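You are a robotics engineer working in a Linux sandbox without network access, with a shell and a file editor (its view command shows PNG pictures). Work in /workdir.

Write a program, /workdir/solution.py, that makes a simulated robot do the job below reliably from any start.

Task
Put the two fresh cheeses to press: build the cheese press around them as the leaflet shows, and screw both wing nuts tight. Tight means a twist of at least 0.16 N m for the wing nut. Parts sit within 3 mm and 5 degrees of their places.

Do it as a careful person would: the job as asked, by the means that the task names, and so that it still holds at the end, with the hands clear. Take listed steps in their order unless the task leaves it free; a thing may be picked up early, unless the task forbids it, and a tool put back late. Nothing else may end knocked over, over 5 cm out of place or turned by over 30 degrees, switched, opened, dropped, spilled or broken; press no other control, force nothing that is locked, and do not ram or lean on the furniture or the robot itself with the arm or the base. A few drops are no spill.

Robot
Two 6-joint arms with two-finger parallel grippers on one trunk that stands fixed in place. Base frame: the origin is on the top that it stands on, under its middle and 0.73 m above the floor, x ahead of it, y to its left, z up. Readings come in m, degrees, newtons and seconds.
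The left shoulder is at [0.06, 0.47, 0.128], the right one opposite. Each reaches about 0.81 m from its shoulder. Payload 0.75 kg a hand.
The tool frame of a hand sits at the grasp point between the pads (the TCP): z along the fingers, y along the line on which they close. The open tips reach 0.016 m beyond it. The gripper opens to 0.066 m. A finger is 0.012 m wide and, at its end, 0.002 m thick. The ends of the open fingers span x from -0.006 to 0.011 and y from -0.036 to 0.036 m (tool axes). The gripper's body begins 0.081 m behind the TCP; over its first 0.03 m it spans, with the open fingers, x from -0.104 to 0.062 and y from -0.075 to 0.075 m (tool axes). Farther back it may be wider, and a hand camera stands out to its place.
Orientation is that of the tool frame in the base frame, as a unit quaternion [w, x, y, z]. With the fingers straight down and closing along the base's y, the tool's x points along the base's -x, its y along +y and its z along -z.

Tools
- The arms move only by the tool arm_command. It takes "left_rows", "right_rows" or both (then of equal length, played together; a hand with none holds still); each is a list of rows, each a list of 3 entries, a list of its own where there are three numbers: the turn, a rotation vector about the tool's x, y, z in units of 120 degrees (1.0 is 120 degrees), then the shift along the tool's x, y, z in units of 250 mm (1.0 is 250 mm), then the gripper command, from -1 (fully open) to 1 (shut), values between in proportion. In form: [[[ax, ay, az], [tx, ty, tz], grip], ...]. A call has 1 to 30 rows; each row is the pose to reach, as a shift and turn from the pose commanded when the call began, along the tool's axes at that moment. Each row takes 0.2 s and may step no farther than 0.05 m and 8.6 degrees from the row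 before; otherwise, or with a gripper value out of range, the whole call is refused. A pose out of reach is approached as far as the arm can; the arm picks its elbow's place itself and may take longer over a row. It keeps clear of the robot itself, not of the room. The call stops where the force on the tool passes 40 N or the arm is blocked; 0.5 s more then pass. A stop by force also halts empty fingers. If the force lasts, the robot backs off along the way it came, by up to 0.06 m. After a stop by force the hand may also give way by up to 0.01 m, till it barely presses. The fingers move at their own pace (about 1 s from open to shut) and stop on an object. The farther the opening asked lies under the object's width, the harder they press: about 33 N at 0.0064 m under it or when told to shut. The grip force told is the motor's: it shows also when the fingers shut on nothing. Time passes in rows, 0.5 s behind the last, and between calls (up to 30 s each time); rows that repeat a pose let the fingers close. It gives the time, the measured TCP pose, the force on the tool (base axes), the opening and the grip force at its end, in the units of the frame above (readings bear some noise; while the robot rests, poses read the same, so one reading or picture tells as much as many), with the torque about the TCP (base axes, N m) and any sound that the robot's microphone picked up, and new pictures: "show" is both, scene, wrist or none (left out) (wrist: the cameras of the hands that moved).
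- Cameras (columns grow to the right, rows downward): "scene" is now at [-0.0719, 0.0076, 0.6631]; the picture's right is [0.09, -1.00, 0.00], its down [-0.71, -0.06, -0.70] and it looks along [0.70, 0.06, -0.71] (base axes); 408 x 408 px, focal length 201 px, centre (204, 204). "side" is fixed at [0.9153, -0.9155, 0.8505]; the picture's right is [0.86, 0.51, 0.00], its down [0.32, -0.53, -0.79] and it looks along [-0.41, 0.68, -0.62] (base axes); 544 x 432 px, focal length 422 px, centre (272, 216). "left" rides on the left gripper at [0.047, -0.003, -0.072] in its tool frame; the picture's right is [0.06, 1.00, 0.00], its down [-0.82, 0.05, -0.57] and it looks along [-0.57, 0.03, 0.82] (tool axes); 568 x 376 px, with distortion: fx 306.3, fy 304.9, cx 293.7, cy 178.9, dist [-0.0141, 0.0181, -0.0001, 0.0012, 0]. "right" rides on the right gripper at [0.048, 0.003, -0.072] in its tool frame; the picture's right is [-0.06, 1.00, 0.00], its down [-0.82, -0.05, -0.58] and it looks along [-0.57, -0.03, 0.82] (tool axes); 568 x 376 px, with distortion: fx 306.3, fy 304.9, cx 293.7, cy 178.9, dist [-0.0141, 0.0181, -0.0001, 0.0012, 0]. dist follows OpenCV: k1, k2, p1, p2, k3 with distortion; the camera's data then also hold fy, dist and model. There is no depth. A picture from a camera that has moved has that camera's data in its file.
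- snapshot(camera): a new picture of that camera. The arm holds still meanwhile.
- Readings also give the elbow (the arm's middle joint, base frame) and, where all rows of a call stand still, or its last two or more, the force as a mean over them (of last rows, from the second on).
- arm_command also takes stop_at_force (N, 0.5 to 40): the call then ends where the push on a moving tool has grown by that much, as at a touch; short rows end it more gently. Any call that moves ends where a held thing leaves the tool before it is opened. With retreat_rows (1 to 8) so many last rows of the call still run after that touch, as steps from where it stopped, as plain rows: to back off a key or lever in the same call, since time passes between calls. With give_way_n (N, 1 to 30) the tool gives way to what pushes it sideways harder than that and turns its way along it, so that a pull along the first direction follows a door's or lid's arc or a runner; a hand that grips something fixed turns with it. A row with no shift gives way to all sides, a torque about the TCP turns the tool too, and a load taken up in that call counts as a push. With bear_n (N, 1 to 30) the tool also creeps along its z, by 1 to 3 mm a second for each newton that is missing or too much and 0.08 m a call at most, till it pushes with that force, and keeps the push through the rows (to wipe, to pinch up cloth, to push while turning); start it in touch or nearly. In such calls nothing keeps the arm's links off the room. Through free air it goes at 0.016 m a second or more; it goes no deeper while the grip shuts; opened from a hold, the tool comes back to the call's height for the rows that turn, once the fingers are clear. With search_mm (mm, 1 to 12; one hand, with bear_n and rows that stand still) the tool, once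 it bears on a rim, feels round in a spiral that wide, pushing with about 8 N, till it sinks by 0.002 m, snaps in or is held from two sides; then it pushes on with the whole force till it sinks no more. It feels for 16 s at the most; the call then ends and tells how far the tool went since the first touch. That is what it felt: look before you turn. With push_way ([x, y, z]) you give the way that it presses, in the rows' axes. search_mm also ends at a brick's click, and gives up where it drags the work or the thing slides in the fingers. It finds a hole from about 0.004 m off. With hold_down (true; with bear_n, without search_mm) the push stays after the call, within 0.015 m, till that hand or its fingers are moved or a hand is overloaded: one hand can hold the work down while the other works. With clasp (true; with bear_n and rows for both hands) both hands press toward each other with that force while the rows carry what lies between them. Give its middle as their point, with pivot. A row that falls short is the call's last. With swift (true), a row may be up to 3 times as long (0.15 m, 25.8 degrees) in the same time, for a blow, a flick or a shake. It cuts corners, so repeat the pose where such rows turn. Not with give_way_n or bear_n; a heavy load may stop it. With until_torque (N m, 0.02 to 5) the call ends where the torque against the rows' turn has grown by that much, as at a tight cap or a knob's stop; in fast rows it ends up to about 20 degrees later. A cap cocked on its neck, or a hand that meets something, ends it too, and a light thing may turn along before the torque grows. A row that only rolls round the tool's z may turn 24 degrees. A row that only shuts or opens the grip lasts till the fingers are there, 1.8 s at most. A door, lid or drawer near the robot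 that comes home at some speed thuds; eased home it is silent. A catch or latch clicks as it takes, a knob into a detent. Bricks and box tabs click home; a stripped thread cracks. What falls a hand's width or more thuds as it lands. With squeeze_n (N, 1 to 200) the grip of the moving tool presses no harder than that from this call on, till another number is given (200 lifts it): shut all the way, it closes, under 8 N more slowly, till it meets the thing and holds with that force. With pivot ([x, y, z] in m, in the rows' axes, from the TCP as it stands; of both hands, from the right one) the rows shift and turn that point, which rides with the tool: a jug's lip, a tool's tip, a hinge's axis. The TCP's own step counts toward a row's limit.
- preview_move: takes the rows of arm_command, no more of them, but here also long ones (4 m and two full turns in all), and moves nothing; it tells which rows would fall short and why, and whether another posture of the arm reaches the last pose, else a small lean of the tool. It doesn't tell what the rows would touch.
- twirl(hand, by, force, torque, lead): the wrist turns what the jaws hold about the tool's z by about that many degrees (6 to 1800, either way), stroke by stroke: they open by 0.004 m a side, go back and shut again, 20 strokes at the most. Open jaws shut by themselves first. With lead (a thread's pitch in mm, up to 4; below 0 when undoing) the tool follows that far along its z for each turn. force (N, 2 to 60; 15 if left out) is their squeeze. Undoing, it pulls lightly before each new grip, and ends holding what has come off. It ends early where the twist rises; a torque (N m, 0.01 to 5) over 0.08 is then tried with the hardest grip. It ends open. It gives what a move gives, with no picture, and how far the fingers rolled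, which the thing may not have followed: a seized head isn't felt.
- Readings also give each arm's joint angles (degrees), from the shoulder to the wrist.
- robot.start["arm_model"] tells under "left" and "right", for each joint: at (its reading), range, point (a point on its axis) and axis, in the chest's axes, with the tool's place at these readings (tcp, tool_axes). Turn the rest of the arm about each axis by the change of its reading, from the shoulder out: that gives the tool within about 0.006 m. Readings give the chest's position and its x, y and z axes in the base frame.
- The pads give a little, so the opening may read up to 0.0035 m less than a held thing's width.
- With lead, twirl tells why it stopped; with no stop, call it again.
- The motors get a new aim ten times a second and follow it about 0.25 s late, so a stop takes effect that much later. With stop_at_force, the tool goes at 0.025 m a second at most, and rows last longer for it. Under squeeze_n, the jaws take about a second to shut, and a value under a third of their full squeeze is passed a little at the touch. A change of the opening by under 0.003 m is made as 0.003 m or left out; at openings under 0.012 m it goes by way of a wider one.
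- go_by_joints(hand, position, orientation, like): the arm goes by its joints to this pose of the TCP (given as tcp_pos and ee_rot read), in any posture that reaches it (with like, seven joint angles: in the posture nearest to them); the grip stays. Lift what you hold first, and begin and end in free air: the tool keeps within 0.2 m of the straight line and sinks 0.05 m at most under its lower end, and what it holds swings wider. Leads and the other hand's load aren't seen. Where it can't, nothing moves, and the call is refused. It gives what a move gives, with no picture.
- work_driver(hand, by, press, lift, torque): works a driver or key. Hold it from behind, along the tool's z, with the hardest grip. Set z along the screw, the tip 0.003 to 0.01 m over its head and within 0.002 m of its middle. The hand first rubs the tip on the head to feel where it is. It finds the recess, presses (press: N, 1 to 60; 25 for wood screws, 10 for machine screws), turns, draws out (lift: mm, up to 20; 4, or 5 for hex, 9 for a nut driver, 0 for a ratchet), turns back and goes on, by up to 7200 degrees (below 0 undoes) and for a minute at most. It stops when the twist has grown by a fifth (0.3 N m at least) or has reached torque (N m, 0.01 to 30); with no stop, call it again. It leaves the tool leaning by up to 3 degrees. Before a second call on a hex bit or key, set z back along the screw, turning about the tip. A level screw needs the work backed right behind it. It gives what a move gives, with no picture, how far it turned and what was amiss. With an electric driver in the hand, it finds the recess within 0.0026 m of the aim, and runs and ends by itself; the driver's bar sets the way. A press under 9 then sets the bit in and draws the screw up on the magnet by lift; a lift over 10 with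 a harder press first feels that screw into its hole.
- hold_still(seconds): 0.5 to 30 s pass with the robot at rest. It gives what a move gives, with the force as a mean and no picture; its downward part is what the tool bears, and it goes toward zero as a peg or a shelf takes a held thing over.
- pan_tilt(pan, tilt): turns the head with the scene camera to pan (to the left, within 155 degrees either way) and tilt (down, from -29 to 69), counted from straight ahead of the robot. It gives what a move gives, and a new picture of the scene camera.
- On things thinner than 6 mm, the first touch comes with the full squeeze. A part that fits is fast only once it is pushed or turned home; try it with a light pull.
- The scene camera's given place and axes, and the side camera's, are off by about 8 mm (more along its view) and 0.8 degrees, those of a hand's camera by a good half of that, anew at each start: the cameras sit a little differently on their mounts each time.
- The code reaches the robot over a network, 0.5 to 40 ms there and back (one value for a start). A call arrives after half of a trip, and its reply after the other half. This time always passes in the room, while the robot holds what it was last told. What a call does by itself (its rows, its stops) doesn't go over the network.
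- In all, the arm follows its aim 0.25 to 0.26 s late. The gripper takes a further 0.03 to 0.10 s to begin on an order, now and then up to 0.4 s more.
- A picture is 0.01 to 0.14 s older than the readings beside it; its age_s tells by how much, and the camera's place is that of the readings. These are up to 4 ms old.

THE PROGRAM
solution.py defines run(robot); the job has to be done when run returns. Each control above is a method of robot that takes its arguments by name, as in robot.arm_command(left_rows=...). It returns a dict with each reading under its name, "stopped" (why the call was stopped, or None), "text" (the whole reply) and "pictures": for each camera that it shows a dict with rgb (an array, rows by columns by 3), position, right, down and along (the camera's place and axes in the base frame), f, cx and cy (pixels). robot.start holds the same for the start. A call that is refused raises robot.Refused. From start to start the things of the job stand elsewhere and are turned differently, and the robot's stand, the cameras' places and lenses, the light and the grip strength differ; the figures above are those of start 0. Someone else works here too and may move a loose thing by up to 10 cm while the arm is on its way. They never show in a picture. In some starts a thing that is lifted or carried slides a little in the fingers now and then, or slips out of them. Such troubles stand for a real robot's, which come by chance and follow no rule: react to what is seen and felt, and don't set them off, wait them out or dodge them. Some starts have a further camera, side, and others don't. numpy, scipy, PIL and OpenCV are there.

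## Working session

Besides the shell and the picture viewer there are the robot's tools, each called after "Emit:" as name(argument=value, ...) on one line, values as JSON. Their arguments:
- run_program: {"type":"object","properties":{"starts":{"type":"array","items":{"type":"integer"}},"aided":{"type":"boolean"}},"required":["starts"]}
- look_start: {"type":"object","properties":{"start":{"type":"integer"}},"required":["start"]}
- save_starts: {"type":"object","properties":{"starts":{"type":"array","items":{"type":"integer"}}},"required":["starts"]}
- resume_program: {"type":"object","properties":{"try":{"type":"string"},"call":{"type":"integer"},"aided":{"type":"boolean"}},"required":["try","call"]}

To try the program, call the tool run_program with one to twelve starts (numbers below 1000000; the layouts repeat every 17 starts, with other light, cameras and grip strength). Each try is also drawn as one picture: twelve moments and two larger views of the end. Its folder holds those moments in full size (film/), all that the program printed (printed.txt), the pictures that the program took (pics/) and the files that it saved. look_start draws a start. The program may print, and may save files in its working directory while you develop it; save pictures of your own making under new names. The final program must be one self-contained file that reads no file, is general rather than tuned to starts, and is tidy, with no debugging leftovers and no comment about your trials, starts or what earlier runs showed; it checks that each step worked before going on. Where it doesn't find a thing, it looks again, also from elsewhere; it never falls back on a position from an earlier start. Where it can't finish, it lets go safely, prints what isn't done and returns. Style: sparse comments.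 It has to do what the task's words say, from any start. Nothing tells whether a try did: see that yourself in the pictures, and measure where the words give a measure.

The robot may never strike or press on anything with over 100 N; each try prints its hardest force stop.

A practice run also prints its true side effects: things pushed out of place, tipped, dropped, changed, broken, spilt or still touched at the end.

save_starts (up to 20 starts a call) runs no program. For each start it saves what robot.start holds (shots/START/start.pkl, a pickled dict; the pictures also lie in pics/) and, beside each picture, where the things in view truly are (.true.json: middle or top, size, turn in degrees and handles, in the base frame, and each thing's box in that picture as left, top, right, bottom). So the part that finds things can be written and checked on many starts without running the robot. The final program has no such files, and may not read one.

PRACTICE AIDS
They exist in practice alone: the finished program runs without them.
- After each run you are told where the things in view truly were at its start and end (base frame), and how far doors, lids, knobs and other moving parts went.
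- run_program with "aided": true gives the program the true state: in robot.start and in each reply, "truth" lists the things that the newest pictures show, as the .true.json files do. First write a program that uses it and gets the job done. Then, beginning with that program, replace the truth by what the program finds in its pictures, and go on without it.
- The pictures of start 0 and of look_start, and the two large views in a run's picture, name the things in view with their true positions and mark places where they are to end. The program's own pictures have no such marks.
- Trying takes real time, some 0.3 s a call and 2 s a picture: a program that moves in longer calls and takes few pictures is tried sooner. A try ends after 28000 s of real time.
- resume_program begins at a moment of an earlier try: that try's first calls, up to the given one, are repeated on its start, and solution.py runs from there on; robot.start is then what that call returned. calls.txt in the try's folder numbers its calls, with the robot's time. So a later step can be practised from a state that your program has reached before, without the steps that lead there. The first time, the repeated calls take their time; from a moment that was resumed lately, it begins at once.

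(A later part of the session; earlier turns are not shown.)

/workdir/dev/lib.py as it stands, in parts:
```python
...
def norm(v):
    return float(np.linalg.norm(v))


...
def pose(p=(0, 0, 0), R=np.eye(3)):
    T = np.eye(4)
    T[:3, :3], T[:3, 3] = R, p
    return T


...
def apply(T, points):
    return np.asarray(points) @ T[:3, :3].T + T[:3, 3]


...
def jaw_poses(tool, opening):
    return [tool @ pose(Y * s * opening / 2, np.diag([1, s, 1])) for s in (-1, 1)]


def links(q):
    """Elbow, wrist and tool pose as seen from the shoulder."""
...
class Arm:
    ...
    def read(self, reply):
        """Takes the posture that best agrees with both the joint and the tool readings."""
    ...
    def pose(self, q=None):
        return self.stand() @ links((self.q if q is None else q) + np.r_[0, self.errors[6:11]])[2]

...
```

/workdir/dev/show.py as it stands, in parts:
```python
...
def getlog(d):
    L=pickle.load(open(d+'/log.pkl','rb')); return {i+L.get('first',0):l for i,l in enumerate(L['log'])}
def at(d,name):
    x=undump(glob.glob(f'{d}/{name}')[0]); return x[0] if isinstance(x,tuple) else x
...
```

```bash
cd /workdir/dev; cat src/k_*.py src/l_*.py; cat aid.py build.sh ed.py lg.py calls.py show.py plan.sh
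```

```text
# ---------------------------------------------------------------- the wing nuts

PITCH = 1.25 * MM
NEAR_COLLAR = 0.1633  # the height of a nut that may seat within the next half turn
TWIST, FIRM, RISE = 0.25, 0.18, 0.0105  # N m: aimed at, surely tight, and gained per degree once seated
STROKE_END = 90
WRENCH = Grip((0, 0, 4), 40, 8, 14, 200, Z * 90)
# The wrist rolls about the tool's z, so that is set near the nut's axis instead of the pads' middle.
WRENCH_TOOL = WRENCH.tool(0, 0) @ pose(X * 2 * MM)


class Screwer(Builder):
    """Turns the nuts by their wing tips, half a turn at a time."""

    def roll(self, arm, by, show="none"):
        count = int(abs(by) / 23) + 1
        shares = np.minimum(np.arange(1, count + 3) / count, 1)
        return self.send({arm: [arm.aim + np.eye(6)[5] * by * share for share in shares]}, show)

    def twist(self, arm, by):
        """Rolls the wrist on; gives the torque that it then bears."""
        return self.roll(arm, by)[arm.side + "_moment"][2]

    def square_up(self, arm, nut):
        """Takes the nut's half turn that leaves the wrist room for a stroke; gives the tool's pose."""
        level = flat(*nut.pose()[:3, 3], heading(nut.pose()[:3, 0]))
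        rolls = [(arm.postures(T @ WRENCH_TOOL)[5], T) for T in spun(level, 180)]
        T = min(rolls, key=lambda r: abs(np.nan_to_num(r[0], nan=999) + 60))[1]
        nut.local = inv(nut.parent.pose()) @ T
        if arm.solve(T @ WRENCH_TOOL) is None:
            raise Trouble("a wing nut is out of reach")
        return T @ WRENCH_TOOL

    def stroke(self, arm, seat, friction):
        """Turns a nut on, fast while it runs free and else in measured steps; gives its twist."""
        nut = seat.thing
        self.set_jaws([arm], 0)
        if abs(arm.width - WRENCH.width) > 2.5 * MM:
            raise Lost(nut)
        start, twists, step = arm.q[5], [0], 180 if nut.pose()[2, 3] > NEAR_COLLAR else 3
        while twists[-1] < TWIST and sum(t > FIRM for t in twists) < 4:
            left = STROKE_END + 30 * (twists[-1] > 0.08) - arm.aim[5]
            if left < 1:
                break
            twist = self.twist(arm, min(step, left)) - friction
            if twist > 0.13:
                twist = np.mean([twist] + [self.twist(arm, 0.2) - friction for _ in range(3)])
            twists.append(twist)
            step = np.clip(0.6 * (TWIST - twist) / RISE, 3, 13)
        by = arm.q[5] - start
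        note("   stroke %.0f" % by, (np.array(twists[1:]) * 100).round()[-7:])
        nut.local = shifted(nut.local @ flat(0, 0, yaw=-by), -Z * PITCH * by / 360)
        seat.local[2, 3] = nut.local[2, 3]
        self.belief.loosen(nut, doubt(0.3, 0.4, 0.3, 3))
        self.belief.loosen(self.base, BUMPED)
        self.set_jaws([arm], WRENCH.opening)
        return twists[-1]

    def tighten(self, seat):
        nut = seat.thing
        arm = self.nearest_arm(nut.pose()[:3, 3])
        self.park(self.other(arm))
        self.square_up(arm, nut)
        self.approach(arm, nut, WRENCH, WRENCH_TOOL)
        self.roll(arm, -9)
        friction = np.mean([self.twist(arm, 1.5) for _ in range(6)])
        for _ in range(18):
            twist = self.stroke(arm, seat, friction)
            back = 0 if twist > FIRM else arm.solve(self.square_up(arm, nut))[5] - arm.aim[5]
            view = self.view(arm, self.roll(arm, back, "wrist"))
            merit = self.track([view], nut, doubt(0.5, 1, 0.5, 8))
            note("   z %.1f merit %.2f" % (nut.pose()[2, 3] / MM, merit), friction, step_to(arm.pose(), nut.pose() @ WRENCH_TOOL))
            if merit < LEAST:
                raise Lost(nut)
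            if twist > FIRM:
                break
            self.settle(arm, self.square_up(arm, nut), 1.4, 2)
        self.slide(arm, backed(arm.pose(), 0.07))
        if twist <= FIRM or nut.pose()[2, 3] > NEAR_COLLAR:
            raise Trouble("a wing nut does not run down its rod")
        seat.loose = False


# ---------------------------------------------------------------- the job

class Job(Screwer):
    """Works through the leaflet, and clears up after each step that fails."""

    def pending(self):
        return [seat for seat in self.seats if seat.thing is None or seat.loose]

    def advance(self, seat):
        free = [thing for thing in self.all_of(seat.kind) if thing.parent is None]
        if not self.all_of(PEGS):
            self.explore()
        elif seat.thing:
            self.tighten(seat)
        elif not free:
            self.search(seat.kind, np.array([0.5, 0, 0]))
        elif seat.kind is BASE:
            self.carry(self.base)
            seat.thing = self.base
        else:
            self.install(min(free, key=lambda t: norm((t.pose() - seat.pose())[:3, 3])), seat)

    def free_hands(self):
        for arm in self.arms:
            for thing in self.held(arm):
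                if arm.width < min(arm.grip.width / 2, 5 * MM):
                    self.put(thing, None, thing.pose(), doubt(9, 9, 9, 9))
                    thing.lost = True
            self.withdraw(arm)
        for arm in self.arms:
            for thing in self.held(arm):
                self.park(self.other(arm))
                thing.lost = False
                self.set_down(arm, thing, self.pending()[0])

    def in_seat(self, thing, seat):
        """Looks whether a part that was lost sight of sits in its seat after all."""
        if thing.kind is not seat.kind or thing is self.base or norm((thing.pose() - seat.pose())[:2, 3]) > 0.03:
            return False
        points, views = apply(seat.pose(), thing.kind.balls[:, :3]), []
        for arm in self.arms:
            views += self.behold(arm, points, but=thing, unlike=views)
        self.check_base(views)
        fit = max([Fit(views, thing.kind, T, doubt(1.5, 1.5, 1, 8 if seat.loose else 1), self.scenery(thing))
                   for T in spun(seat.pose(), 15)[:12 if seat.loose else 1]], key=lambda fit: fit.merit)
        note("   in seat?", fit.merit, fit.contrast)
        seat.thing = None
        if fit.merit < 0.5 or fit.contrast < 0.2:
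            return False
        thing.lost = False
        self.confirm(thing, seat, flat(0, 0, yaw=heading((inv(seat.pose()) @ fit.pose)[:3, 0]) * seat.loose), views)
        return True

    def recover(self, trouble):
        """Frees both hands, and finds again what was lost."""
        note("   RECOVER", trouble)
        if isinstance(trouble, Lost):
            trouble.thing.lost = True
        self.free_hands()
        for thing in self.things:
            if thing.lost and not self.in_seat(thing, self.pending()[0]):
                before = thing.pose()[:3, 3]
                self.search(thing.kind, before, thing)
                thing.lost, thing.faint = False, norm(thing.pose()[:3, 3] - before) < 4 * MM
                if thing is self.base and not any(seat.thing for seat in self.seats if seat.kind is BAR):
                    self.seats[0].thing = None

    def build(self):
        trouble, tries = None, dict.fromkeys(self.seats, 0)
        while self.pending():
            tries[self.pending()[0]] += 1
            if max(tries.values()) > 12:
                raise Stuck(trouble)
            try:
                if trouble:
                    self.recover(trouble)
                self.advance(self.pending()[0])
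                trouble = None
            except Trouble as mishap:
                trouble = mishap

    def clear_away(self):
        with suppress(Trouble, Stuck):
            self.free_hands()
        for arm in self.arms:
            with suppress(Trouble):
                self.park(arm)

    def work(self):
        for arm in self.arms:
            self.jump(arm, arm.q - [0, 8, 0, 0, 0, 0])
        try:
            self.build()
        except Stuck as reason:
            print(f"Stopped: {reason}. Not done:", ", ".join(
                f"{'tighten' if seat.thing else 'place'} a {seat.kind.name}" for seat in self.pending()))
        self.clear_away()
        if not self.pending():
            print("The press is built and both wing nuts are tight.")


def run(robot):
    Job(robot).work()
from dv import *
from rec import Rec
import os,lib,io,traceback
KK={k.name:k for k in KN.values()}
SHARED={'K'+k.name:k for k in vars(lib).values() if isinstance(k,Kind)}
LIMIT=[3]
class Pk(pickle.Pickler):
    def persistent_id(s,x):
        if isinstance(x,Kind): return 'K'+x.name
        if isinstance(x,Rec): return 'rec'
def dump(o,name):
    with open(name,'wb') as f: Pk(f).dump(o)
def undump(name,R=None):
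    class U(pickle.Unpickler):
        def find_class(s,m,n): return Trouble if n=='Lost' else super().find_class(m,n)
        def persistent_load(s,k): return R if k=='rec' else SHARED[k]
    return U(open(name,'rb')).load()
class Dev(Job):
    troubles=0
    def recover(s,t):
        s.troubles+=1
        if s.troubles>LIMIT[0]: raise Stuck(f'dev limit: {t}')
        print(traceback.format_exception(t)[-2].strip().split('\n')[0][-30:],'call',s.controls.count())
        dump((s,t),f'trouble_{s.controls.count()}.pkl')
        super().recover(t)
    def advance(s,seat):
        n=s.controls.count(); i=s.seats.index(seat); dump(s,f'state_{i}_{n}.pkl'); t=time.time(); c=time.process_time()
        print(f'== {i} {seat.kind.name} call {n}',flush=True)
        if i>=UNTIL[0]: raise Stuck('dev stop')
        super().advance(seat)
        print(f'   took {time.time()-t:.0f}s cpu {time.process_time()-c:.0f}s')
UNTIL=[99]
def full(robot):
    R=Rec(robot); o=Dev(R); guarded(R,o,o.work)
def begin(robot,cls=Dev):
    """start from the cached calibration of this start (102..118)"""
    n=int(os.getcwd().split('start')[-1]); R=Rec(robot); o=cls(R)
    D=pickle.load(open(f'/workdir/dev/cal/{n}.pkl','rb'))
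    for a,e in zip(o.arms,D['errors']): a.errors=e; o.belief.reset(a,np.diag((ARM_DOUBT/8)**2))
    for k,T in D['things']:
        t=o.add(KK[k],T,doubt(.7,.3,.1,.3))
        if KK[k] not in (TRAY,BASE): o.lay(t,T)
    tr=min(of(o,TRAY),key=lambda t:t.pose()[1,3]); o.add(PEGS,tr.pose(),doubt(1,.1,.1,.5))
    o.add(LEAFLET,pose(*D['leaflet']),doubt(2,.1,.1,1))
    for a in o.arms: o.jump(a,a.q-[0,8,0,0,0,0])
    for a in o.arms: o.park(a)
    return R,o
def resume(robot,pattern):
    f=sorted(glob.glob('/workdir/runs/'+pattern))[0]; R=Rec(robot,int(f[:-4].split('_')[-1])); o=undump(f,R)
    for a,b in zip(o.seats,leaflet()): a.__dict__.update({k:v for k,v in b.__dict__.items() if k not in('parent','thing') and not (k in('loose','local') and hasattr(a,'loose'))})
    return R,o
def of(o,k): return [t for t in o.things if t.kind is k]
def guarded(R,o,job):
    try: job()
    except Exception as t: print('TROUBLE',t); print(traceback.format_exc()[-700:])
    finally: dump(o,f'state_end_{R.count()}.pkl'); R.save()
cd /workdir/dev; cat src/*.py > lib.py; cat >> lib.py <<'F'


def note(*a):
    print(*[round(float(x), 2) if isinstance(x, float) else x.round(1) if isinstance(x, np.ndarray) else x for x in a], flush=True)
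F
def sub(f,a,b):
    f='/workdir/dev/src/'+[n for n in __import__('os').listdir('/workdir/dev/src') if n.startswith(f)][0]
    s=open(f).read(); assert s.count(a)==1,(f,a,s.count(a)); open(f,'w').write(s.replace(a,b))
def cut(f,a,b,new):
    """replace from a up to (not including) b"""
    f='/workdir/dev/src/'+[n for n in __import__('os').listdir('/workdir/dev/src') if n.startswith(f)][0]
    s=open(f).read(); assert s.count(a)==1,(f,a,s.count(a)); i=s.index(a); j=s.index(b,i+len(a)) if b else len(s); open(f,'w').write(s[:i]+new+s[j:])
import sys,re,glob
def brief(f):
    out=[];cur=''
    for l in open(f):
        l=l.strip(); w=l.split()
        if not w or 'stops so far' in l and 'None' in l: continue
        if w[0]=='==': out.append(cur); cur=f'{w[1]}{w[-3][:4]}@{w[-1]}'
        elif w[0]=='direct': cur+=f' d{w[1]}{w[2][0]}'
        elif w[0]=='staged': cur+=f' S{w[1]}{w[2][0]}'
        elif w[0]=='inspect': cur+=f' i{w[1][2:]}' if float(w[1])<.58 else ''
        elif w[0]=='rejected': cur+=f' rej{w[1][:4]}'
        elif w[0]=='approach': cur+=f' a{w[1][2:]}' if float(w[1])<.58 else ''
        elif w[0]=='hold': cur+=f' h{w[1][2:]}' if float(w[1])<.5 else ''
        elif w[0]=='look': cur+=f' l{w[1][2:]}/{w[2]}' if float(w[1])<.5 or w[2]=='1' else ''
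        elif w[0]=='aside': cur+=' .' if float(w[3])<0 else f' miss{w[1]}/{w[3]}'
        elif w[0]=='confirm': cur+=f' c{w[1][2:]}/{w[2][2:]},{w[4]},{w[6]}'
        elif w[0]=='shifted': cur+=f' ~{w[1][:4]}'
        elif w[0]=='set': cur+=f' sd{w[2][2:]}'
        elif w[0]=='stroke': last=w[-1]; cur+='|'
        elif w[0]=='z': z=w[1]
        elif w[0]=='took': cur+=(f' z{z} t{last}' if '|' in cur else '')+' '+w[1]
        elif w[0]=='candidate': cur+=f' ?{w[1][:4]}{w[-1]}' if 'RECOVER' in cur or not cur.startswith('0') else ''
        elif w[0] in('RECOVER','!','Stopped:','TROUBLE','The','in'): cur+=' ['+l[:90]+']'
        elif w[0]=='base' and len(w)>4 and cur.startswith('0') and '[' in l and l.count('.')==6: cur+=' '+l
    return '; '.join(out[1:]+[cur])
for r in sys.argv[1:]:
    for f in sorted(glob.glob(f'/workdir/runs/{r}*/printed.txt')): print(f.split('/')[-2],brief(f),'\n')
"""calls.py run a b [side]"""
from show import *
d=glob.glob('/workdir/runs/'+sys.argv[1])[0]; log=getlog(d); a,b=int(sys.argv[2]),int(sys.argv[3]); o=at(d,'state_end*'); names=sys.argv[5:] 
arm=o.left if sys.argv[4]=='l' else o.right; s=arm.side
for i in range(a,b+1):
    l=log[i]; r=l['r']; arm.read(r); T=arm.pose(); n=len(l['kw'].get(s+'_rows',[]))
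    if not n and l['kind']=='arm_command' and not r['pictures']: continue
    tr=[(np.round(np.array(t['centre'])/MM).astype(int).tolist(),t.get('tilt')) for t in r.get('truth') or [] if any(x in t['name'] for x in names) and 'board' not in t['name']]
    print(i,l['kind'][:3],n,'t%.0f'%r['time'],(T[:3,3]/MM).round(1),arm.q.round().astype(int),'w%.1f g%.0f'%(arm.width/MM,r[s+'_finger_force']),np.round(r[s+'_force']),(r['stopped'] or '')[:60],*tr)
"""show.py run start trouble_call call,call.. : the views of some calls under the belief at a trouble"""
from aid import *
import sys
def getlog(d):
    L=pickle.load(open(d+'/log.pkl','rb')); return {i+L.get('first',0):l for i,l in enumerate(L['log'])}
def at(d,name):
    x=undump(glob.glob(f'{d}/{name}')[0]); return x[0] if isinstance(x,tuple) else x
def views_of(o,log,calls):
    V=[]
    for i in calls:
        l=log[i]
        for a in o.arms: a.read(l['r'])
        for a in o.arms:
            if a.side in l['r']['pictures']: V.append(View(l['r']['pictures'][a.side],a,o.other(a))); V[-1].call=i; V[-1].truth=l['r'].get('truth'); V[-1].qs=[a.q for a in o.arms]
    return V
def pic(o,v,S=1):
    for a,q in zip(o.arms,v.qs): a.q=q
    it=[(t.kind,t.pose()) for t in o.things if t.kind not in (LEAFLET,UNSEEN)]
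    im=draw(v,it,2); return cv2.resize(im,None,fx=S/2,fy=S/2,interpolation=cv2.INTER_AREA)
if __name__=='__main__':
    ims=[];lab=[]
    for spec in sys.argv[1:]:
        run,name,calls=spec.split(':'); d=glob.glob('/workdir/runs/'+run)[0]; o=at(d,name+'*'); log=getlog(d); a,b=map(int,calls.split('-'))
        for v in views_of(o,log,range(a,b+1)): ims.append(pic(o,v)); lab.append(f'{run[-3:]} {v.call} {v.arm.side[0]} {v.q.round().astype(int)}')
    mont(ims,3 if len(ims)>4 else 2,'m.png',labels=lab)
(python t47.py 102 103 104 105 106 107 108 109 110 > a.txt &  python t47.py 111 112 113 114 115 116 117 118 > b.txt; wait); cat a.txt b.txt
```

```bash
cd /workdir/dev; export OMP_NUM_THREADS=1 OPENBLAS_NUM_THREADS=1; cat rec.py; cat > t67.py <<'E'
from show import *
import re,collections
C=collections.Counter()
for d in sorted(glob.glob('/workdir/runs/040*')):
    if not os.path.exists(d+'/log.pkl'): continue
    log=getlog(d); o=at(d,'state_end*')
    for i,l in log.items():
        r=l['r']; t=r['text'].split('\n')[0]
        key=re.sub(r'[-\d.]+','#',t)[:200]
        C[key]+=1
        if 'reach' in r['text'] or 'short' in r['text']:
            print(d[-3:],i,l['kind'],[k for k in l['kw'] if 'rows' in k],t[:260])
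for k,v in C.most_common(): print(v,k)
E
python t67.py
```

```text
import pickle,numpy as np
np.set_printoptions(suppress=True,linewidth=200,precision=2)
class Rec:
    """logging wrapper round the robot"""
    def __init__(s,robot,first=0):
        s.first=first
        s.robot=robot; s.start=robot.start; s.Refused=robot.Refused; s.log=[dict(kind='start',kw={},r=robot.start)]; s.tag=''
    def __getattr__(s,name):
        def call(**kw):
            r=getattr(s.robot,name)(**kw); s.log.append(dict(kind=name,kw=kw,r=r,tag=s.tag))
            extra=[l for l in r['text'].split('\n') if not l.startswith(('time','left_','right_','chest','head pan','stops so far')) and 'joints allow' not in l and l!='taken']
            if extra or r['stopped']: print('   !',s.count(),r['stopped'],[e for e in extra if not r['stopped'] or r['stopped'] not in e])
            return r
        return call
    def count(s): return s.first+len(s.log)-1
    def save(s,**k): pickle.dump(dict(log=s.log,first=s.first,**k),open('log.pkl','wb'))
128 54 arm_command ['right_rows'] time: 186.6
128 60 arm_command ['right_rows'] time: 196.2
128 151 arm_command ['right_rows'] time: 416.0
130 113 arm_command ['left_rows'] time: 316.8
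130 120 arm_command ['left_rows'] time: 343.7
130 121 arm_command ['left_rows'] time: 347.1
130 122 arm_command ['left_rows'] time: 347.9
130 143 arm_command ['left_rows'] time: 410.7
130 150 arm_command ['left_rows'] time: 437.7
130 151 arm_command ['left_rows'] time: 441.1
130 152 arm_command ['left_rows'] time: 441.8
130 173 arm_command ['left_rows'] time: 504.5
133 94 arm_command ['left_rows'] time: 279.3
133 116 arm_command ['left_rows'] time: 348.3
135 344 arm_command ['right_rows'] time: 850.4
4262 time: #
```

```bash
cd /workdir/dev; export OMP_NUM_THREADS=1 OPENBLAS_NUM_THREADS=1; cat > t67.py <<'E'
from show import *
import re,collections
C=collections.Counter()
for d in sorted(glob.glob('/workdir/runs/040*')):
    if not os.path.exists(d+'/log.pkl'): continue
    log=getlog(d); o=at(d,'state_end*')
    for i,l in log.items():
        r=l['r']
        ex=[x for x in r['text'].split('\n') if not x.startswith(('time','left_','right_','chest','head pan','stops so far'))]
        for t in ex: C[re.sub(r'[-\d.]+','#',t)[:260]]+=1
        if 'reach' in r['text'] or 'short' in r['text']:
            s='left' if 'left_rows' in l['kw'] else 'right'; a=o.left if s=='left' else o.right; a.read(r)
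            print(d[-3:],i,s,len(l['kw'][s+'_rows']),a.q.round(),((a.pose()[:3,3]-a.shoulder)/MM).round(),[x[:150] for x in ex][:2])
for k,v in C.most_common(): print(v,k)
print(list(r.keys()))
E
python t67.py
```

```text
128 54 right 6 [ 14. -43. 155.   2.  65.  15.] [127.  33. -51.] ["right hand out of reach, approached as far as the arm can: row 4 (row 4: the arm would meet the robot's body; short by 0.009 m and 1.0 degrees)", "right joints allow a turn about the tool's z of: [0.0, -20.0]"]
128 60 right 8 [ 26. -41. 150.  -0.  70.  47.] [124.  56. -34.] ["right hand out of reach, approached as far as the arm can: row 6 (row 6: the arm would meet the robot's body; short by 0.011 m and 2.0 degrees)", "right joints allow a turn about the tool's z of: [0.0, -80.0]"]
128 151 right 7 [ 12. -44. 154.   2.  67.  14.] [126.  27. -46.] ["right hand out of reach, approached as far as the arm can: row 5 (row 5: the arm would meet the robot's body; short by 0.008 m and 1.0 degrees)", "right joints allow a turn about the tool's z of: [0.0, -10.0]"]
130 113 left 15 [ 48. -55. 145. -19. 102.  92.] [83. -6. 39.] ["left hand out of reach, approached as far as the arm can: row 10 (row 10: the arm would meet the robot's body; short by 0.021 m and 6.0 degrees)", "left joints allow a turn about the tool's z of: [80.0, -260.0]"]
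130 120 left 23 [  23.   50.   15.  -23.  117. -123.] [516. 140.  91.] ['left hand out of reach, approached as far as the arm can: row 1 (row 1: the arm is stretched; short by 0.011 m and 1.0 degrees)', "left joints allow a turn about the tool's z of: [300.0, -50.0]"]
130 121 left 13 [  38.   51.   16.   -6.  115. -154.] [440. 315.  65.] ['left hand out of reach, approached as far as the arm can: row 13 (row 13: the arm is stretched; short by 0.008 m and 2.0 degrees)', "left joints allow a turn about the tool's z of: [330.0, -20.0]"]
130 122 left 12 [  38.   51.   16.   -6.  115. -154.] [441. 315.  65.] ['left hand out of reach, approached as far as the arm can: row 1 (row 1: the arm is stretched; short by 0.026 m and 7.0 degrees)', "left joints allow a turn about the tool's z of: [330.0, -20.0]"]
130 143 left 15 [ 49. -56. 144. -18. 103.  92.] [81. -4. 43.] ["left hand out of reach, approached as far as the arm can: row 10 (row 10: the arm would meet the robot's body; short by 0.025 m and 7.0 degrees)", "left joints allow a turn about the tool's z of: [80.0, -260.0]"]
130 150 left 23 [  23.   49.   16.  -23.  117. -123.] [513. 143.  97.] ['left hand out of reach, approached as far as the arm can: row 1 (row 1: the arm is stretched; short by 0.016 m and 2.0 degrees)', "left joints allow a turn about the tool's z of: [300.0, -50.0]"]
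130 151 left 13 [  38.   50.   16.   -6.  115. -154.] [439. 314.  72.] ['left hand out of reach, approached as far as the arm can: row 13 (row 13: the arm is stretched; short by 0.008 m and 2.0 degrees)', "left joints allow a turn about the tool's z of: [330.0, -20.0]"]
130 152 left 12 [  38.   50.   16.   -6.  115. -154.] [439. 314.  73.] ['left hand out of reach, approached as far as the arm can: row 1 (row 1: the arm is stretched; short by 0.026 m and 7.0 degrees)', "left joints allow a turn about the tool's z of: [330.0, -20.0]"]
130 173 left 15 [ 48. -56. 145. -19. 102.  92.] [82. -6. 40.] ["left hand out of reach, approached as far as the arm can: row 10 (row 10: the arm would meet the robot's body; short by 0.024 m and 7.0 degrees)", "left joints allow a turn about the tool's z of: [0.0, -130.0]"]
133 94 left 13 [ 44. -24. 145. -14.  71. 134.] [142.  71. -46.] ["left hand out of reach, approached as far as the arm can: row 7 (row 7: the arm would meet the robot's body; short by 0.012 m and 7.0 degrees)", "left joints allow a turn about the tool's z of: [40.0, 0.0]"]
133 116 left 13 [ 50. -26. 145. -16.  74. 135.] [137.  76. -37.] ["left hand out of reach, approached as far as the arm can: row 8 (row 8: the arm would meet the robot's body; short by 0.013 m and 8.0 degrees)", "left joints allow a turn about the tool's z of: [40.0, 0.0]"]
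135 344 right 3 [ 49.  30.  72.  25.  46. 138.] [349. 497.  12.] ["right hand out of reach, approached as far as the arm can: row 1 (row 1: the arm can't take that pose from this posture; short by 0.0 m and 3.0 degree", "right joints allow a turn about the tool's z of: [30.0, -310.0]"]
2176 right joints allow a turn about the tool's z of: [#, #]
1986 left joints allow a turn about the tool's z of: [#, #]
6 left hand out of reach, approached as far as the arm can: row # (row #: the arm is stretched; short by # m and # degrees)
5 left hand out of reach, approached as far as the arm can: row # (row #: the arm would meet the robot's body; short by # m and # degrees)
3 right hand out of reach, approached as far as the arm can: row # (row #: the arm would meet the robot's body; short by # m and # degrees)
3 stopped in row # (left hand): the held thing left the tool; the commanded pose is now the measured one
2 stopped in row # (right hand): the held thing left the tool; the commanded pose is now the measured one
1 stopped in row # (left hand): the force on the tool passed its limit at # N (the readings are from after the stop); the commanded pose is now the measured one
1 right hand out of reach, approached as far as the arm can: row # (row #: the arm can't take that pose from this posture; short by # m and # degrees)
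['stopped', 'text', 'time', 'left_tcp_pos', 'left_ee_rot', 'left_force', 'left_moment', 'left_grip_width', 'left_finger_force', 'left_joint angles', 'left_elbow', 'right_tcp_pos', 'right_ee_rot', 'right_force', 'right_moment', 'right_grip_width', 'right_finger_force', 'right_joint angles', 'right_elbow', "right joints allow a turn about the tool's z of", 'chest position', 'chest axes', 'head pan, tilt', 'truth', 'pictures']
```

```bash
cd /workdir/dev; export OMP_NUM_THREADS=1 OPENBLAS_NUM_THREADS=1; cat > t68.py <<'E'
from show import *
def segd(P,a,b):
    t=np.clip((P-a)@(b-a)/((b-a)@(b-a)),0,1); return np.linalg.norm(P-a-t[:,None]*(b-a),axis=1)
def m(q,w=0.066):
    e,wr,T=links(q)
    P=np.vstack([apply(T,PALM_BALLS[:,:3])]+[apply(J,JAW.corners) for J in jaw_poses(T,w)])
    return segd(P,-Z*.128,Z*0).min()/MM, segd(P,Z*0,e*0.6).min()/MM, (P[:,0].min())/MM
rows=[]
for d in sorted(glob.glob('/workdir/runs/0[34]*')):
    if not os.path.exists(d+'/log.pkl') or not glob.glob(d+'/state_end*'): continue
    try: log=getlog(d); o=at(d,'state_end*')
    except Exception as e: continue
    for i,l in log.items():
        r=l['r']
        for a in o.arms:
            if a.side+'_rows' in l['kw']:
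                q=JOINT_SIGNS[a.side]*np.delete(r[a.side+'_joint angles'],2)
                bad="robot's body" in r['text']
                if bad or q[2]>135: rows.append((m(q,r[a.side+'_grip_width']),bad,d[-12:],i,q))
rows.sort(key=lambda r:r[0][0])
last=None
for r in rows[:400]:
    k=tuple(np.round(r[4]/4))
    if k!=last and (r[1] or r[0][0]<110): print(np.round(r[0]),r[1],r[2],r[3],r[4].round())
    last=k
E
python t68.py | head -50
```

```text
[63. 59. -1.] True 040_start130 143 [ 49. -56. 144. -18. 103.  92.]
[63. 58.  0.] True 040_start130 113 [ 48. -56. 145. -19. 102.  92.]
[65. 65. 55.] False 040_start128 56 [ 14. -43. 155.   2.  65.  15.]
[66. 66. 56.] True 040_start128 54 [ 14. -43. 155.   2.  65.  15.]
[66. 66. 53.] False 040_start123 212 [ 22. -44. 155.  -3.  64.  24.]
[66. 66. 55.] False 040_start128 152 [ 12. -44. 154.   2.  67.  14.]
[67. 67. 54.] False 040_start123 346 [ 22. -44. 155.  -3.  64.  24.]
[67. 67. 56.] True 040_start128 151 [ 12. -44. 154.   2.  67.  14.]
[68. 68. 54.] False 040_start123 329 [ 22. -44. 155.  -3.  64.  24.]
[71. 71. 50.] False 040_start133 92 [-23. -46. 154.   2.  68. -26.]
[73. 73. 64.] False 040_start128 116 [ 11. -41. 154.   2.  65.  13.]
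[73. 73. 47.] False 040_start133 114 [-23. -48. 153.   1.  69. -26.]
[73. 73. 59.] False 040_start128 217 [ 17. -40. 154.   2.  65.  19.]
[78. 77. 54.] False 040_start128 57 [ 11. -47. 151.   2.  73.  11.]
[83. 83. 57.] True 040_start128 60 [ 26. -41. 150.  -0.  70.  47.]
[91. 91. 85.] False 040_start128 53 [ -4. -41. 152.   4.  60.  -8.]
[94. 94. 94.] False 040_start128 52 [ -4. -33. 156.   4.  48.  -8.]
[95. 95. 49.] True 040_start133 116 [ 50. -26. 145. -16.  74. 135.]
[98. 98. 62.] True 040_start133 94 [ 44. -24. 145. -14.  71. 134.]
[100. 100.  99.] False 040_start128 114 [ -5. -33. 154.   2.  49.  -4.]
[101. 101. 100.] False 040_start128 149 [ -0. -32. 154.  -3.  50.   3.]
[102. 108. 101.] False 040_start128 51 [ -4. -25. 158.   4.  37.  -8.]
[102. 102.  93.] False 040_start135 109 [  0. -35. 148.   2.  65.  -4.]
[102. 108. 102.] False 040_start128 113 [ -4. -26. 158.   2.  38.  -2.]
[104. 104.  95.] False 040_start128 115 [ -6. -40. 149.   2.  61.  -6.]
[104. 109. 104.] False 040_start128 148 [  0. -25. 157.  -4.  40.   6.]
[106. 106.  97.] False 040_start128 150 [ -1. -39. 148.  -2.  62.   1.]
[109. 114. 108.] False 040_start128 50 [ -4. -26. 158.   5.  37.  -8.]
[109. 113. 109.] False 040_start128 49 [ -4. -27. 157.   5.  38.  -8.]
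[110. 113. 109.] False 040_start128 147 [  0. -26. 156.  -4.  40.   6.]
[110. 114. 109.] False 040_start128 112 [ -4. -26. 157.   2.  38.  -2.]
```

View /workdir/start0/pics/000_side.png

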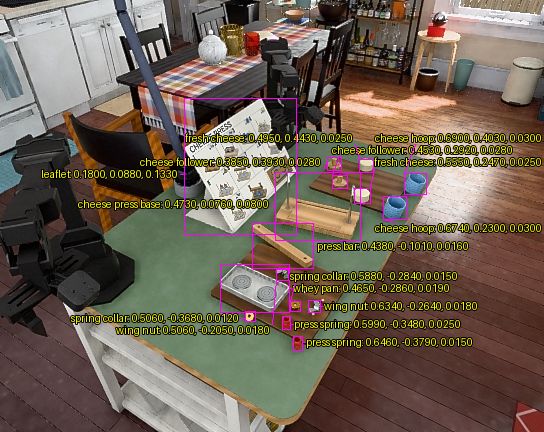

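```bash
cd /workdir/dev; export OMP_NUM_THREADS=1 OPENBLAS_NUM_THREADS=1; for s in 123 124 126 130 133; do echo "#### $s"; awk '/^== 1 /{p=1} /^== 2 /{p=0} p' /workdir/runs/040_start$s/printed.txt | grep -v "base \[" | cut -c1-130 | head -32; done; ls /workdir/runs/040_start123
```

```text
#### 123
== 1 whey pan call 37
   inspect 0.72 1 [-0.1 -0.1  0.2 -0.   0.   0. ]
   direct 0.8 right
   approach 0.78 [-0.  -0.1  0.  -0.1 -0.  -0. ]
   approach 0.84 [-0.1 -0.1 -0.  -0.1 -0.1 -0. ]
   width 2.2
   hold 0.78
   picked [ 0.6 -0.2  0.3  1.6  0.2 -0. ]
      shifted whey pan [72.3 77.4 61.2] [-0.3  3.9  2.  -0.6  0.9  0.1]
   hold 0.56
      rejected whey pan 0.65 [ 0.5 -0.2  0.  -0.5 -1.1  0.1]
      look 0.66 2 [ 1.1 -1.6  5.2 -1.5 -3.1  0.1]
   hover [ 0.1  0.2  3.1 -0.2 -0.1  0.1] [ 56.  29.  84.   5.  57. 140.]
   probe 0.0 [ 0.6  1.8  0.8  0.6 -0.5  0.2]
      look 0.70 2 [ 0.6  1.3  0.5 -2.3 -1.3  0. ]
   aside 1.4 above 6.6
   hover [-0.4  0.6  3.6  0.  -0.1  0.2] [ 55.  28.  86.   8.  54. 137.]
   probe 0.0 [ 0.4  1.7  0.6  0.7 -0.4  0. ]
      look 0.72 2 [ 0.4  1.1 -0.2 -2.6 -0.5  0.1]
   aside 1.3 above 6.1
   hover [ 0.2 -0.1  3.6 -0.  -0.3 -0. ] [ 54.  27.  89.  11.  50. 134.]
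   probe 0.0 [ 0.2  2.4 -0.4  0.8 -0.3  0. ]
      look 0.73 2 [ 0.3  2.4 -0.3 -2.4 -0.6  0.1]
   aside 2.5 above 5.6
   hover [-0.1 -0.3  4.9 -0.  -0.1 -0.2] [ 53.  26.  91.  15.  47. 131.]
   probe 0.0 [ 0.3  1.8  0.6  0.7 -0.5 -0. ]
      look 0.71 2 [-0.1  1.2  1.  -1.9 -0.3 -0.5]
   aside 1.5 above 6.2
   hover [ 0.2 -0.3  3.9 -0.  -0.1  0.2] [ 52.  25.  94.  18.  44. 127.]
   probe 0.0 [ 0.5  1.1  1.2  0.7 -0.4  0. ]
      look 0.68 2 [ 0.6  1.4  0.7 -1.8 -0.7  0.5]
   aside 1.9 above 6.0
#### 124
== 1 whey pan call 38
   inspect 0.77 1 [ 0.  -0.1  0.2 -0.  -0.1  0. ]
   direct 0.8 right
   approach 0.86 [ 0.   0.   0.  -0.   0.1  0. ]
   approach 0.87 [ 0.1 -0.   0.  -0.1  0.2  0. ]
   width 2.2
   hold 0.73
   picked [ 0.3 -0.1 -0.1  2.2  1.1 -0.3]
   hold 0.75
      rejected whey pan 0.6 [-0.5 -1.1 -1.7 -1.2 -0.9 -0.1]
      look 0.70 2 [ 0.2 -4.   5.9 -2.2 -1.6  0.1]
   hover [-0.2 -0.6  3.  -0.1 -0.1  0.1] [ 56.  31.  80.   6.  60. 147.]
   probe 0.0 [ 0.6  2.  -3.   0.6 -0.2  0.2]
      look 0.78 2 [ 1.1  3.8 -2.8  1.2 -0.6 -0.2]
   aside 4.0 above 1.6
   hover [ 0.6 -0.3  2.  -0.1 -0.1  0.1] [ 56.  31.  80.   6.  61. 147.]
   probe 0.0 [ 0.5  0.  -3.9  0.2 -0.2 -0. ]
      look 0.80 2 [ 0.4  0.4 -3.6  0.8 -0.5  0. ]
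   aside 0.6 above 0.0
   hover [ 0.3  0.2  3.9  0.1 -0.1 -0.1] [ 56.  32.  79.   6.  62. 147.]
   probe 0.0 [ 0.9  0.2 -4.5  0.1 -0.   0.1]
      look 0.79 2 [ 0.5 -0.  -4.5  0.6  0.1 -0.2]
   aside 0.7 above -1.1
   confirm 0.69 0.72 aside 1.8 height 0.1 [ 0.8  1.5 -0.4  0.   0.7 -0.1] [ 0.8  1.7 -0.3  0.2  1.2 -0.1]
   took 126s cpu 8s
#### 126
== 1 whey pan call 37
   inspect 0.77 1 [0.1 0.  0.1 0.  0.1 0. ]
   direct 1.24 right
   approach 0.82 [-0.1 -0.   0.  -0.1 -0.  -0. ]
   approach 0.78 [-0.1 -0.1  0.  -0.1  0.  -0. ]
   width 2.3
   hold 0.63
   picked [-1.5 -0.5 -0.2  2.6  2.2  0.9]
   hold 0.75
      shifted whey pan [61.5 69.4 75.2] [ 0.7  2.4 -2.5 -3.7 -3.6  0.7]
      look 0.68 2 [ 1.1  2.8  5.2 -2.6 -2.7  0.5]
   hover [ 0.1  0.1  3.3 -0.   0.1 -0.1] [ 57.  37.  72.  10.  54. 149.]
   probe 0.0 [ 0.6  1.3 -3.6  0.3 -0.4  0.1]
      look 0.75 2 [ 0.   0.2 -3.3  2.3  3.3  0. ]
   aside 0.3 above 3.1
   hover [-0.5 -0.1  3.2 -0.   0.   0. ] [ 58.  37.  72.   5.  53. 152.]
   probe 0.0 [ 0.1  0.7 -1.9  0.4 -0.  -0.2]
      rejected whey pan 0.58 [-0.2  0.2 -0.4 -1.4 -1.8 -0.5]
      look 0.80 2 [ 0.8  1.4 -1.5 -0.9 -4.   0.5]
   aside 2.0 above 4.2
   hover [ 0.  -0.6  3.6 -0.3  0.1  0.1] [ 57.  37.  70.   9.  56. 150.]
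   probe 0 [ 0.4  0.8 -4.5  0.2 -0.2  0.2]
      look 0.78 2 [ 0.3  0.2 -5.1  0.5  0.3 -0.5]
   aside 0.7 above -2.0
   confirm 0.67 0.66 aside 1.0 height -0.2 [ 0.   0.7 -0.5  0.1  0.3 -0.4] [ 0.1  0.9 -0.8 -0.8  0.  -0.4]
   took 153s cpu 10s
#### 130
== 1 whey pan call 37
   inspect 0.78 1 [-0.  -0.   0.2 -0.  -0.  -0. ]
   direct 0.79 right
   approach 0.76 [ 0. -0.  0.  0.  0.  0.]
   approach 0.76 [ 0.1 -0.1  0.1  0.1  0.   0. ]
   width 2.2
   hold 0.71
   picked [ 1.1  0.2 -0.1  0.5 -0.4  0.6]
   hold 0.61
      look 0.66 2 [ 0.3 -0.7  6.3 -0.3 -0.3  0.2]
   hover [-0.1 -0.2  1.7 -0.   0.2  0. ] [ 57.  29.  84.   8.  60. 145.]
   probe 0.0 [ 0.6  0.5 -4.   0.1 -0.3 -0. ]
      look 0.62 2 [ 1.1  0.5 -4.1 -1.  -2.5 -0.7]
   aside 1.8 above 0.7
   hover [-0.2  0.3  5.  -0.1 -0.1 -0. ] [ 56.  29.  84.  10.  61. 142.]
   probe 0 [ 0.2  1.3 -3.1  0.  -0.1  0.1]
      look 0.68 2 [-0.1  0.5 -2.1  0.9  0.5 -0.2]
   aside 0.7 above 1.7
   hover [ 0.2  0.   3.1  0.1  0.  -0.2] [ 56.  29.  83.   9.  61. 143.]
   probe 0.0 [ 0.4  0.1 -3.9  0.2 -0.  -0.2]
      look 0.67 2 [ 0.3  0.4 -3.   1.   0.4 -0.4]
   aside 0.8 above 0.9
   hover [-0.4 -0.3  2.6 -0.1  0.3 -0.1] [ 56.  30.  83.   9.  62. 143.]
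   probe 0.0 [ 0.1  0.3 -3.7  0.3  0.  -0.1]
      look 0.60 2 [ 0.5  0.7 -4.8 -0.4 -0.8 -0.2]
   aside 1.0 above -1.6
   confirm 0.67 0.67 aside 1.4 height -0.5 [ 0.5  1.1 -0.8 -0.1  0.3  0.2] [ 0.5  1.1 -1.  -0.1  0.3  0.2]
   took 138s cpu 8s
#### 133
== 1 whey pan call 35
   inspect 0.77 1 [-0.  -0.   0.3 -0.1  0.  -0. ]
   direct 1.42 right
   approach 0.83 [0.  0.  0.1 0.1 0.  0. ]
   approach 0.91 [0.1 0.1 0.1 0.1 0.  0. ]
   width 2.2
   hold 0.79
   picked [-1.5 -0.5  0.9  1.7  0.7  0.4]
      shifted whey pan [63.6 68.7 75.6] [ 0.1  1.5 -6.7  4.7  1.1 -0. ]
   hold 0.66
      look 0.66 2 [ 1.  -0.   8.   0.2  0.1 -0.2]
   hover [-0.  -0.4  1.3 -0.1  0.2 -0.1] [ 61.  43.  59.   4.  61. 156.]
   probe 0.0 [ 0.3  0.6 -3.4  0.3 -0.1 -0.1]
      look 0.71 2 [ 1.1  2.1 -3.   1.  -0.3 -0.1]
   aside 2.5 above 1.0
   hover [ 0.5  0.   4.   0.  -0.1 -0.1] [ 61.  43.  58.   4.  62. 156.]
   probe 0 [ 0.2  0.3 -3.2  0.  -0.1  0. ]
      look 0.75 2 [ 0.2 -0.4 -3.4  0.1  0.4  0.3]
   aside 0.7 above -0.6
   confirm 0.70 0.71 aside 0.3 height -0.3 [ 0.1 -0.1 -0.7 -0.1  0.3  0.1] [ 0.1 -0.2 -0.8 -0.1  0.4  0.1]
   took 130s cpu 10s
calls.txt
film
film.png
log.pkl
pics
printed.txt
solution.py
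state_0_2.pkl
state_0_20.pkl
state_1_156.pkl
state_1_175.pkl
state_1_193.pkl
state_1_211.pkl
state_1_327.pkl
state_1_345.pkl
state_1_37.pkl
state_end_363.pkl
trouble_142.pkl
trouble_166.pkl
trouble_183.pkl
trouble_202.pkl
trouble_313.pkl
trouble_336.pkl
trouble_353.pkl
trouble_357.pkl
```

```bash
cd /workdir/dev; export OMP_NUM_THREADS=1 OPENBLAS_NUM_THREADS=1; python calls.py 040*123 44 85 r "whey pan" "press base" | cut -c1-170; python - <<'E'
from show import *
log=getlog(glob.glob('/workdir/runs/040*123')[0])
for i in (55,56,57,58):
    for t in log[i]['r'].get('truth') or []:
        if 'pan' in t['name'] or 'base' in t['name']: print(i,t)
E
```

```text
44 arm 5 t158 [ 460.7 -450.3   34.7] [ 3 23 97 -1 69 -2] w20.5 g0 [ 0.  0. -1.]  ([379, -30, 80], 0) ([451, -408, 19], 0)
45 arm 3 t160 [ 460.8 -450.5   34.6] [ 3 23 97 -2 69 -2] w2.2 g33 [1. 1. 1.]  ([379, -30, 80], 0) ([451, -408, 19], 0)
46 arm 7 t162 [ 459.5 -450.4   48.2] [ 3 22 96 -1 71 -2] w2.2 g33 [ 0.  1. -3.]  ([379, -30, 80], 0) ([450, -408, 32], 1)
47 arm 7 t164 [ 461.  -450.4   76.7] [ 3 20 93 -1 76 -2] w2.2 g33 [ 2.  1. -2.]  ([379, -30, 80], 0) ([451, -408, 60], 1)
48 arm 14 t170 [ 405.6 -147.1  229.7] [ 42   9  81   3  70 101] w2.2 g32 [ 0.  0. -1.]  ([379, -30, 80], 0) ([445, -119, 228], 17)
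49 arm 13 t173 [335.1 -38.8  69.7] [ 56  29  80   5  62 140] w2.2 g33 [ 2.  1. -0.]  ([379, -30, 80], 0) ([379, -29, 55], 0)
50 arm 6 t175 [336.  -45.1  46.9] [ 57  29  84   1  56 143] w2.2 g33 [ 1.  1. -2.]  ([379, -30, 80], 0) ([381, -36, 35], 4)
51 arm 0 t180 [335.8 -45.2  46.9] [ 57  29  84   1  56 143] w2.2 g33 [ 0.  0. -1.]  ([379, -30, 80], 0) ([381, -36, 35], 4)
52 arm 1 t180 [335.6 -45.3  46.9] [ 57  29  84   1  56 143] w2.2 g32 [ 1.  2. -1.]  ([379, -30, 80], 0) ([381, -36, 35], 4)
53 arm 6 t183 [334.7 -46.3  46.8] [ 56  29  84   5  57 140] w2.2 g33 [ 0. -1. -1.]  ([379, -30, 80], 0) ([379, -37, 33], 1)
54 arm 5 t184 [335.2 -43.8  46.8] [ 56  29  84   5  57 140] w2.2 g33 [ 0.  1. -1.]  ([379, -30, 80], 0) ([380, -34, 33], 1)
55 arm 7 t186 [335.5 -42.6  44. ] [ 56  30  84   5  56 140] w2.2 g33 [-2. -2. 11.]  ([379, -30, 80], 0) ([380, -33, 31], 3)
56 arm 7 t188 [335.6 -42.4  44. ] [ 56  29  84   5  56 140] w2.2 g33 [-1. -1. 10.]  ([379, -30, 80], 0) ([380, -33, 31], 3)
57 arm 1 t189 [335.6 -42.4  44. ] [ 56  29  84   5  56 140] w2.2 g32 [-1. -1. 10.]  ([379, -30, 80], 0) ([380, -33, 31], 3)
58 arm 0 t190 [335.6 -42.4  44. ] [ 56  29  84   5  56 140] w2.2 g33 [-2. -2.  9.]  ([379, -30, 80], 0) ([380, -33, 31], 3)
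59 arm 6 t192 [333.9 -44.8  47.1] [ 55  28  86   8  55 137] w2.2 g33 [ 1.  1. -0.]  ([379, -30, 80], 0) ([378, -35, 33], 1)
60 arm 5 t194 [334.9 -43.6  47.4] [ 55  28  86   8  54 137] w2.2 g32 [ 1.  1. -1.]  ([379, -30, 80], 0) ([379, -33, 33], 1)
61 arm 5 t195 [334.9 -43.7  47.4] [ 55  28  86   8  54 137] w2.2 g33 [-0.  1. -0.]  ([379, -30, 80], 0) ([379, -34, 33], 1)
62 arm 7 t197 [335.7 -42.6  44. ] [ 55  29  86   8  53 137] w2.2 g33 [-1. -1. 10.]  ([379, -30, 80], 0) ([380, -33, 30], 2)
63 arm 7 t199 [335.6 -42.6  44. ] [ 55  28  87   8  53 137] w2.2 g33 [-2. -2.  8.]  ([379, -30, 80], 0) ([380, -33, 30], 2)
64 arm 1 t200 [335.6 -42.6  43.9] [ 55  28  87   8  53 137] w2.2 g33 [-2. -1.  9.]  ([379, -30, 80], 0) ([380, -33, 30], 2)
65 arm 0 t201 [335.6 -42.5  43.9] [ 55  28  87   8  53 137] w2.2 g33 [-1. -1.  7.]  ([379, -30, 80], 0) ([380, -33, 30], 2)
66 arm 6 t203 [334.8 -43.2  47.1] [ 54  27  88  11  51 134] w2.2 g34 [ 1.  1. -2.]  ([379, -30, 80], 0) ([379, -33, 33], 1)
67 arm 5 t205 [335.3 -44.2  47.3] [ 54  27  89  11  50 134] w2.2 g33 [-0.  1. -0.]  ([379, -30, 80], 0) ([380, -34, 34], 1)
68 arm 7 t207 [335.1 -43.1  43.8] [ 54  27  89  12  49 134] w2.2 g33 [-2. -2.  7.]  ([379, -30, 80], 0) ([379, -33, 30], 2)
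69 arm 7 t209 [335.4 -41.8  43.1] [ 54  27  89  12  49 134] w2.2 g34 [-0.  1.  8.]  ([379, -30, 80], 0) ([380, -32, 30], 2)
70 arm 1 t209 [335.4 -41.7  43.1] [ 54  27  89  12  49 134] w2.2 g33 [ 0. -0.  8.]  ([379, -30, 80], 0) ([380, -31, 30], 2)
71 arm 0 t210 [335.4 -41.7  43.1] [ 54  27  89  12  49 134] w2.2 g33 [-1. -0.  6.]  ([379, -30, 80], 0) ([380, -31, 30], 2)
72 arm 6 t213 [335.  -44.6  48.1] [ 53  26  91  15  47 131] w2.2 g33 [ 1.  1. -2.]  ([379, -30, 80], 0) ([379, -34, 35], 1)
73 arm 8 t215 [335.  -43.7  43.2] [ 53  26  92  15  46 131] w2.2 g33 [-0. -2.  9.]  ([379, -30, 80], 0) ([379, -33, 30], 2)
74 arm 7 t217 [335.3 -42.9  43.3] [ 53  26  92  15  46 130] w2.2 g33 [-1. -2.  9.]  ([379, -30, 80], 0) ([380, -32, 30], 2)
75 arm 1 t217 [335.3 -42.8  43.3] [ 53  26  92  15  46 130] w2.2 g33 [-1. -1.  9.]  ([379, -30, 80], 0) ([380, -32, 30], 2)
76 arm 0 t218 [335.3 -42.8  43.3] [ 53  26  92  15  46 130] w2.2 g33 [-2. -2.  8.]  ([379, -30, 80], 0) ([380, -32, 30], 2)
77 arm 5 t220 [334.3 -44.9  46.7] [ 52  25  94  18  44 127] w2.2 g33 [-1. -1. -3.]  ([379, -30, 80], 0) ([378, -33, 34], 1)
78 arm 5 t222 [335.7 -45.6  46. ] [ 52  25  93  18  44 127] w2.2 g33 [-1. -1. -1.]  ([379, -30, 80], 0) ([380, -34, 33], 1)
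79 arm 5 t224 [335.8 -45.   46. ] [ 52  25  94  18  44 127] w2.2 g34 [ 1.  1. -1.]  ([379, -30, 80], 0) ([380, -33, 33], 1)
80 arm 8 t226 [336.1 -44.1  42.9] [ 52  25  94  19  43 127] w2.2 g33 [-1. -3.  9.]  ([379, -30, 80], 0) ([380, -32, 30], 2)
81 arm 7 t228 [336.  -43.6  42.8] [ 52  25  94  19  43 126] w2.2 g33 [-1. -2.  9.]  ([379, -30, 80], 0) ([380, -32, 30], 2)
82 arm 1 t228 [336.  -43.6  42.8] [ 52  25  94  19  43 126] w2.2 g33 [-1. -2.  9.]  ([379, -30, 80], 0) ([380, -32, 30], 2)
83 arm 0 t229 [335.9 -43.5  42.8] [ 52  25  94  19  43 126] w2.2 g33 [-2. -2.  9.]  ([379, -30, 80], 0) ([380, -32, 30], 2)
84 arm 5 t231 [334.7 -44.6  47.8] [ 52  24  95  21  42 124] w2.2 g33 [ 1. -1. -2.]  ([379, -30, 80], 0) ([379, -33, 35], 1)
85 arm 5 t233 [334.6 -44.6  45.5] [ 52  24  95  22  42 124] w2.2 g33 [ 0.  0. -1.]  ([379, -30, 80], 0) ([379, -33, 33], 1)
55 {'name': 'cheese press base', 'centre': [0.379, -0.03, 0.08], 'size': [0.25, 0.12, 0.161], 'yaw': 95.0, 'tilt': 0, 'foot_top_z': [0.0, 0.161]}
55 {'name': 'whey pan', 'centre': [0.38, -0.033, 0.031], 'size': [0.17, 0.09, 0.018], 'yaw': 95.0, 'tilt': 3, 'foot_top_z': [0.018, 0.044]}
56 {'name': 'cheese press base', 'centre': [0.379, -0.03, 0.08], 'size': [0.25, 0.12, 0.161], 'yaw': 95.0, 'tilt': 0, 'foot_top_z': [0.0, 0.161]}
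56 {'name': 'whey pan', 'centre': [0.38, -0.033, 0.031], 'size': [0.17, 0.09, 0.018], 'yaw': 95.0, 'tilt': 3, 'foot_top_z': [0.018, 0.044]}
57 {'name': 'cheese press base', 'centre': [0.379, -0.03, 0.08], 'size': [0.25, 0.12, 0.161], 'yaw': 95.0, 'tilt': 0, 'foot_top_z': [0.0, 0.161]}
57 {'name': 'whey pan', 'centre': [0.38, -0.033, 0.031], 'size': [0.17, 0.09, 0.018], 'yaw': 95.0, 'tilt': 3, 'foot_top_z': [0.018, 0.044]}
58 {'name': 'cheese press base', 'centre': [0.379, -0.03, 0.08], 'size': [0.25, 0.12, 0.161], 'yaw': 95.0, 'tilt': 0, 'foot_top_z': [0.0, 0.161]}
58 {'name': 'whey pan', 'centre': [0.38, -0.033, 0.031], 'size': [0.17, 0.09, 0.018], 'yaw': 95.0, 'tilt': 3, 'foot_top_z': [0.018, 0.044]}
```

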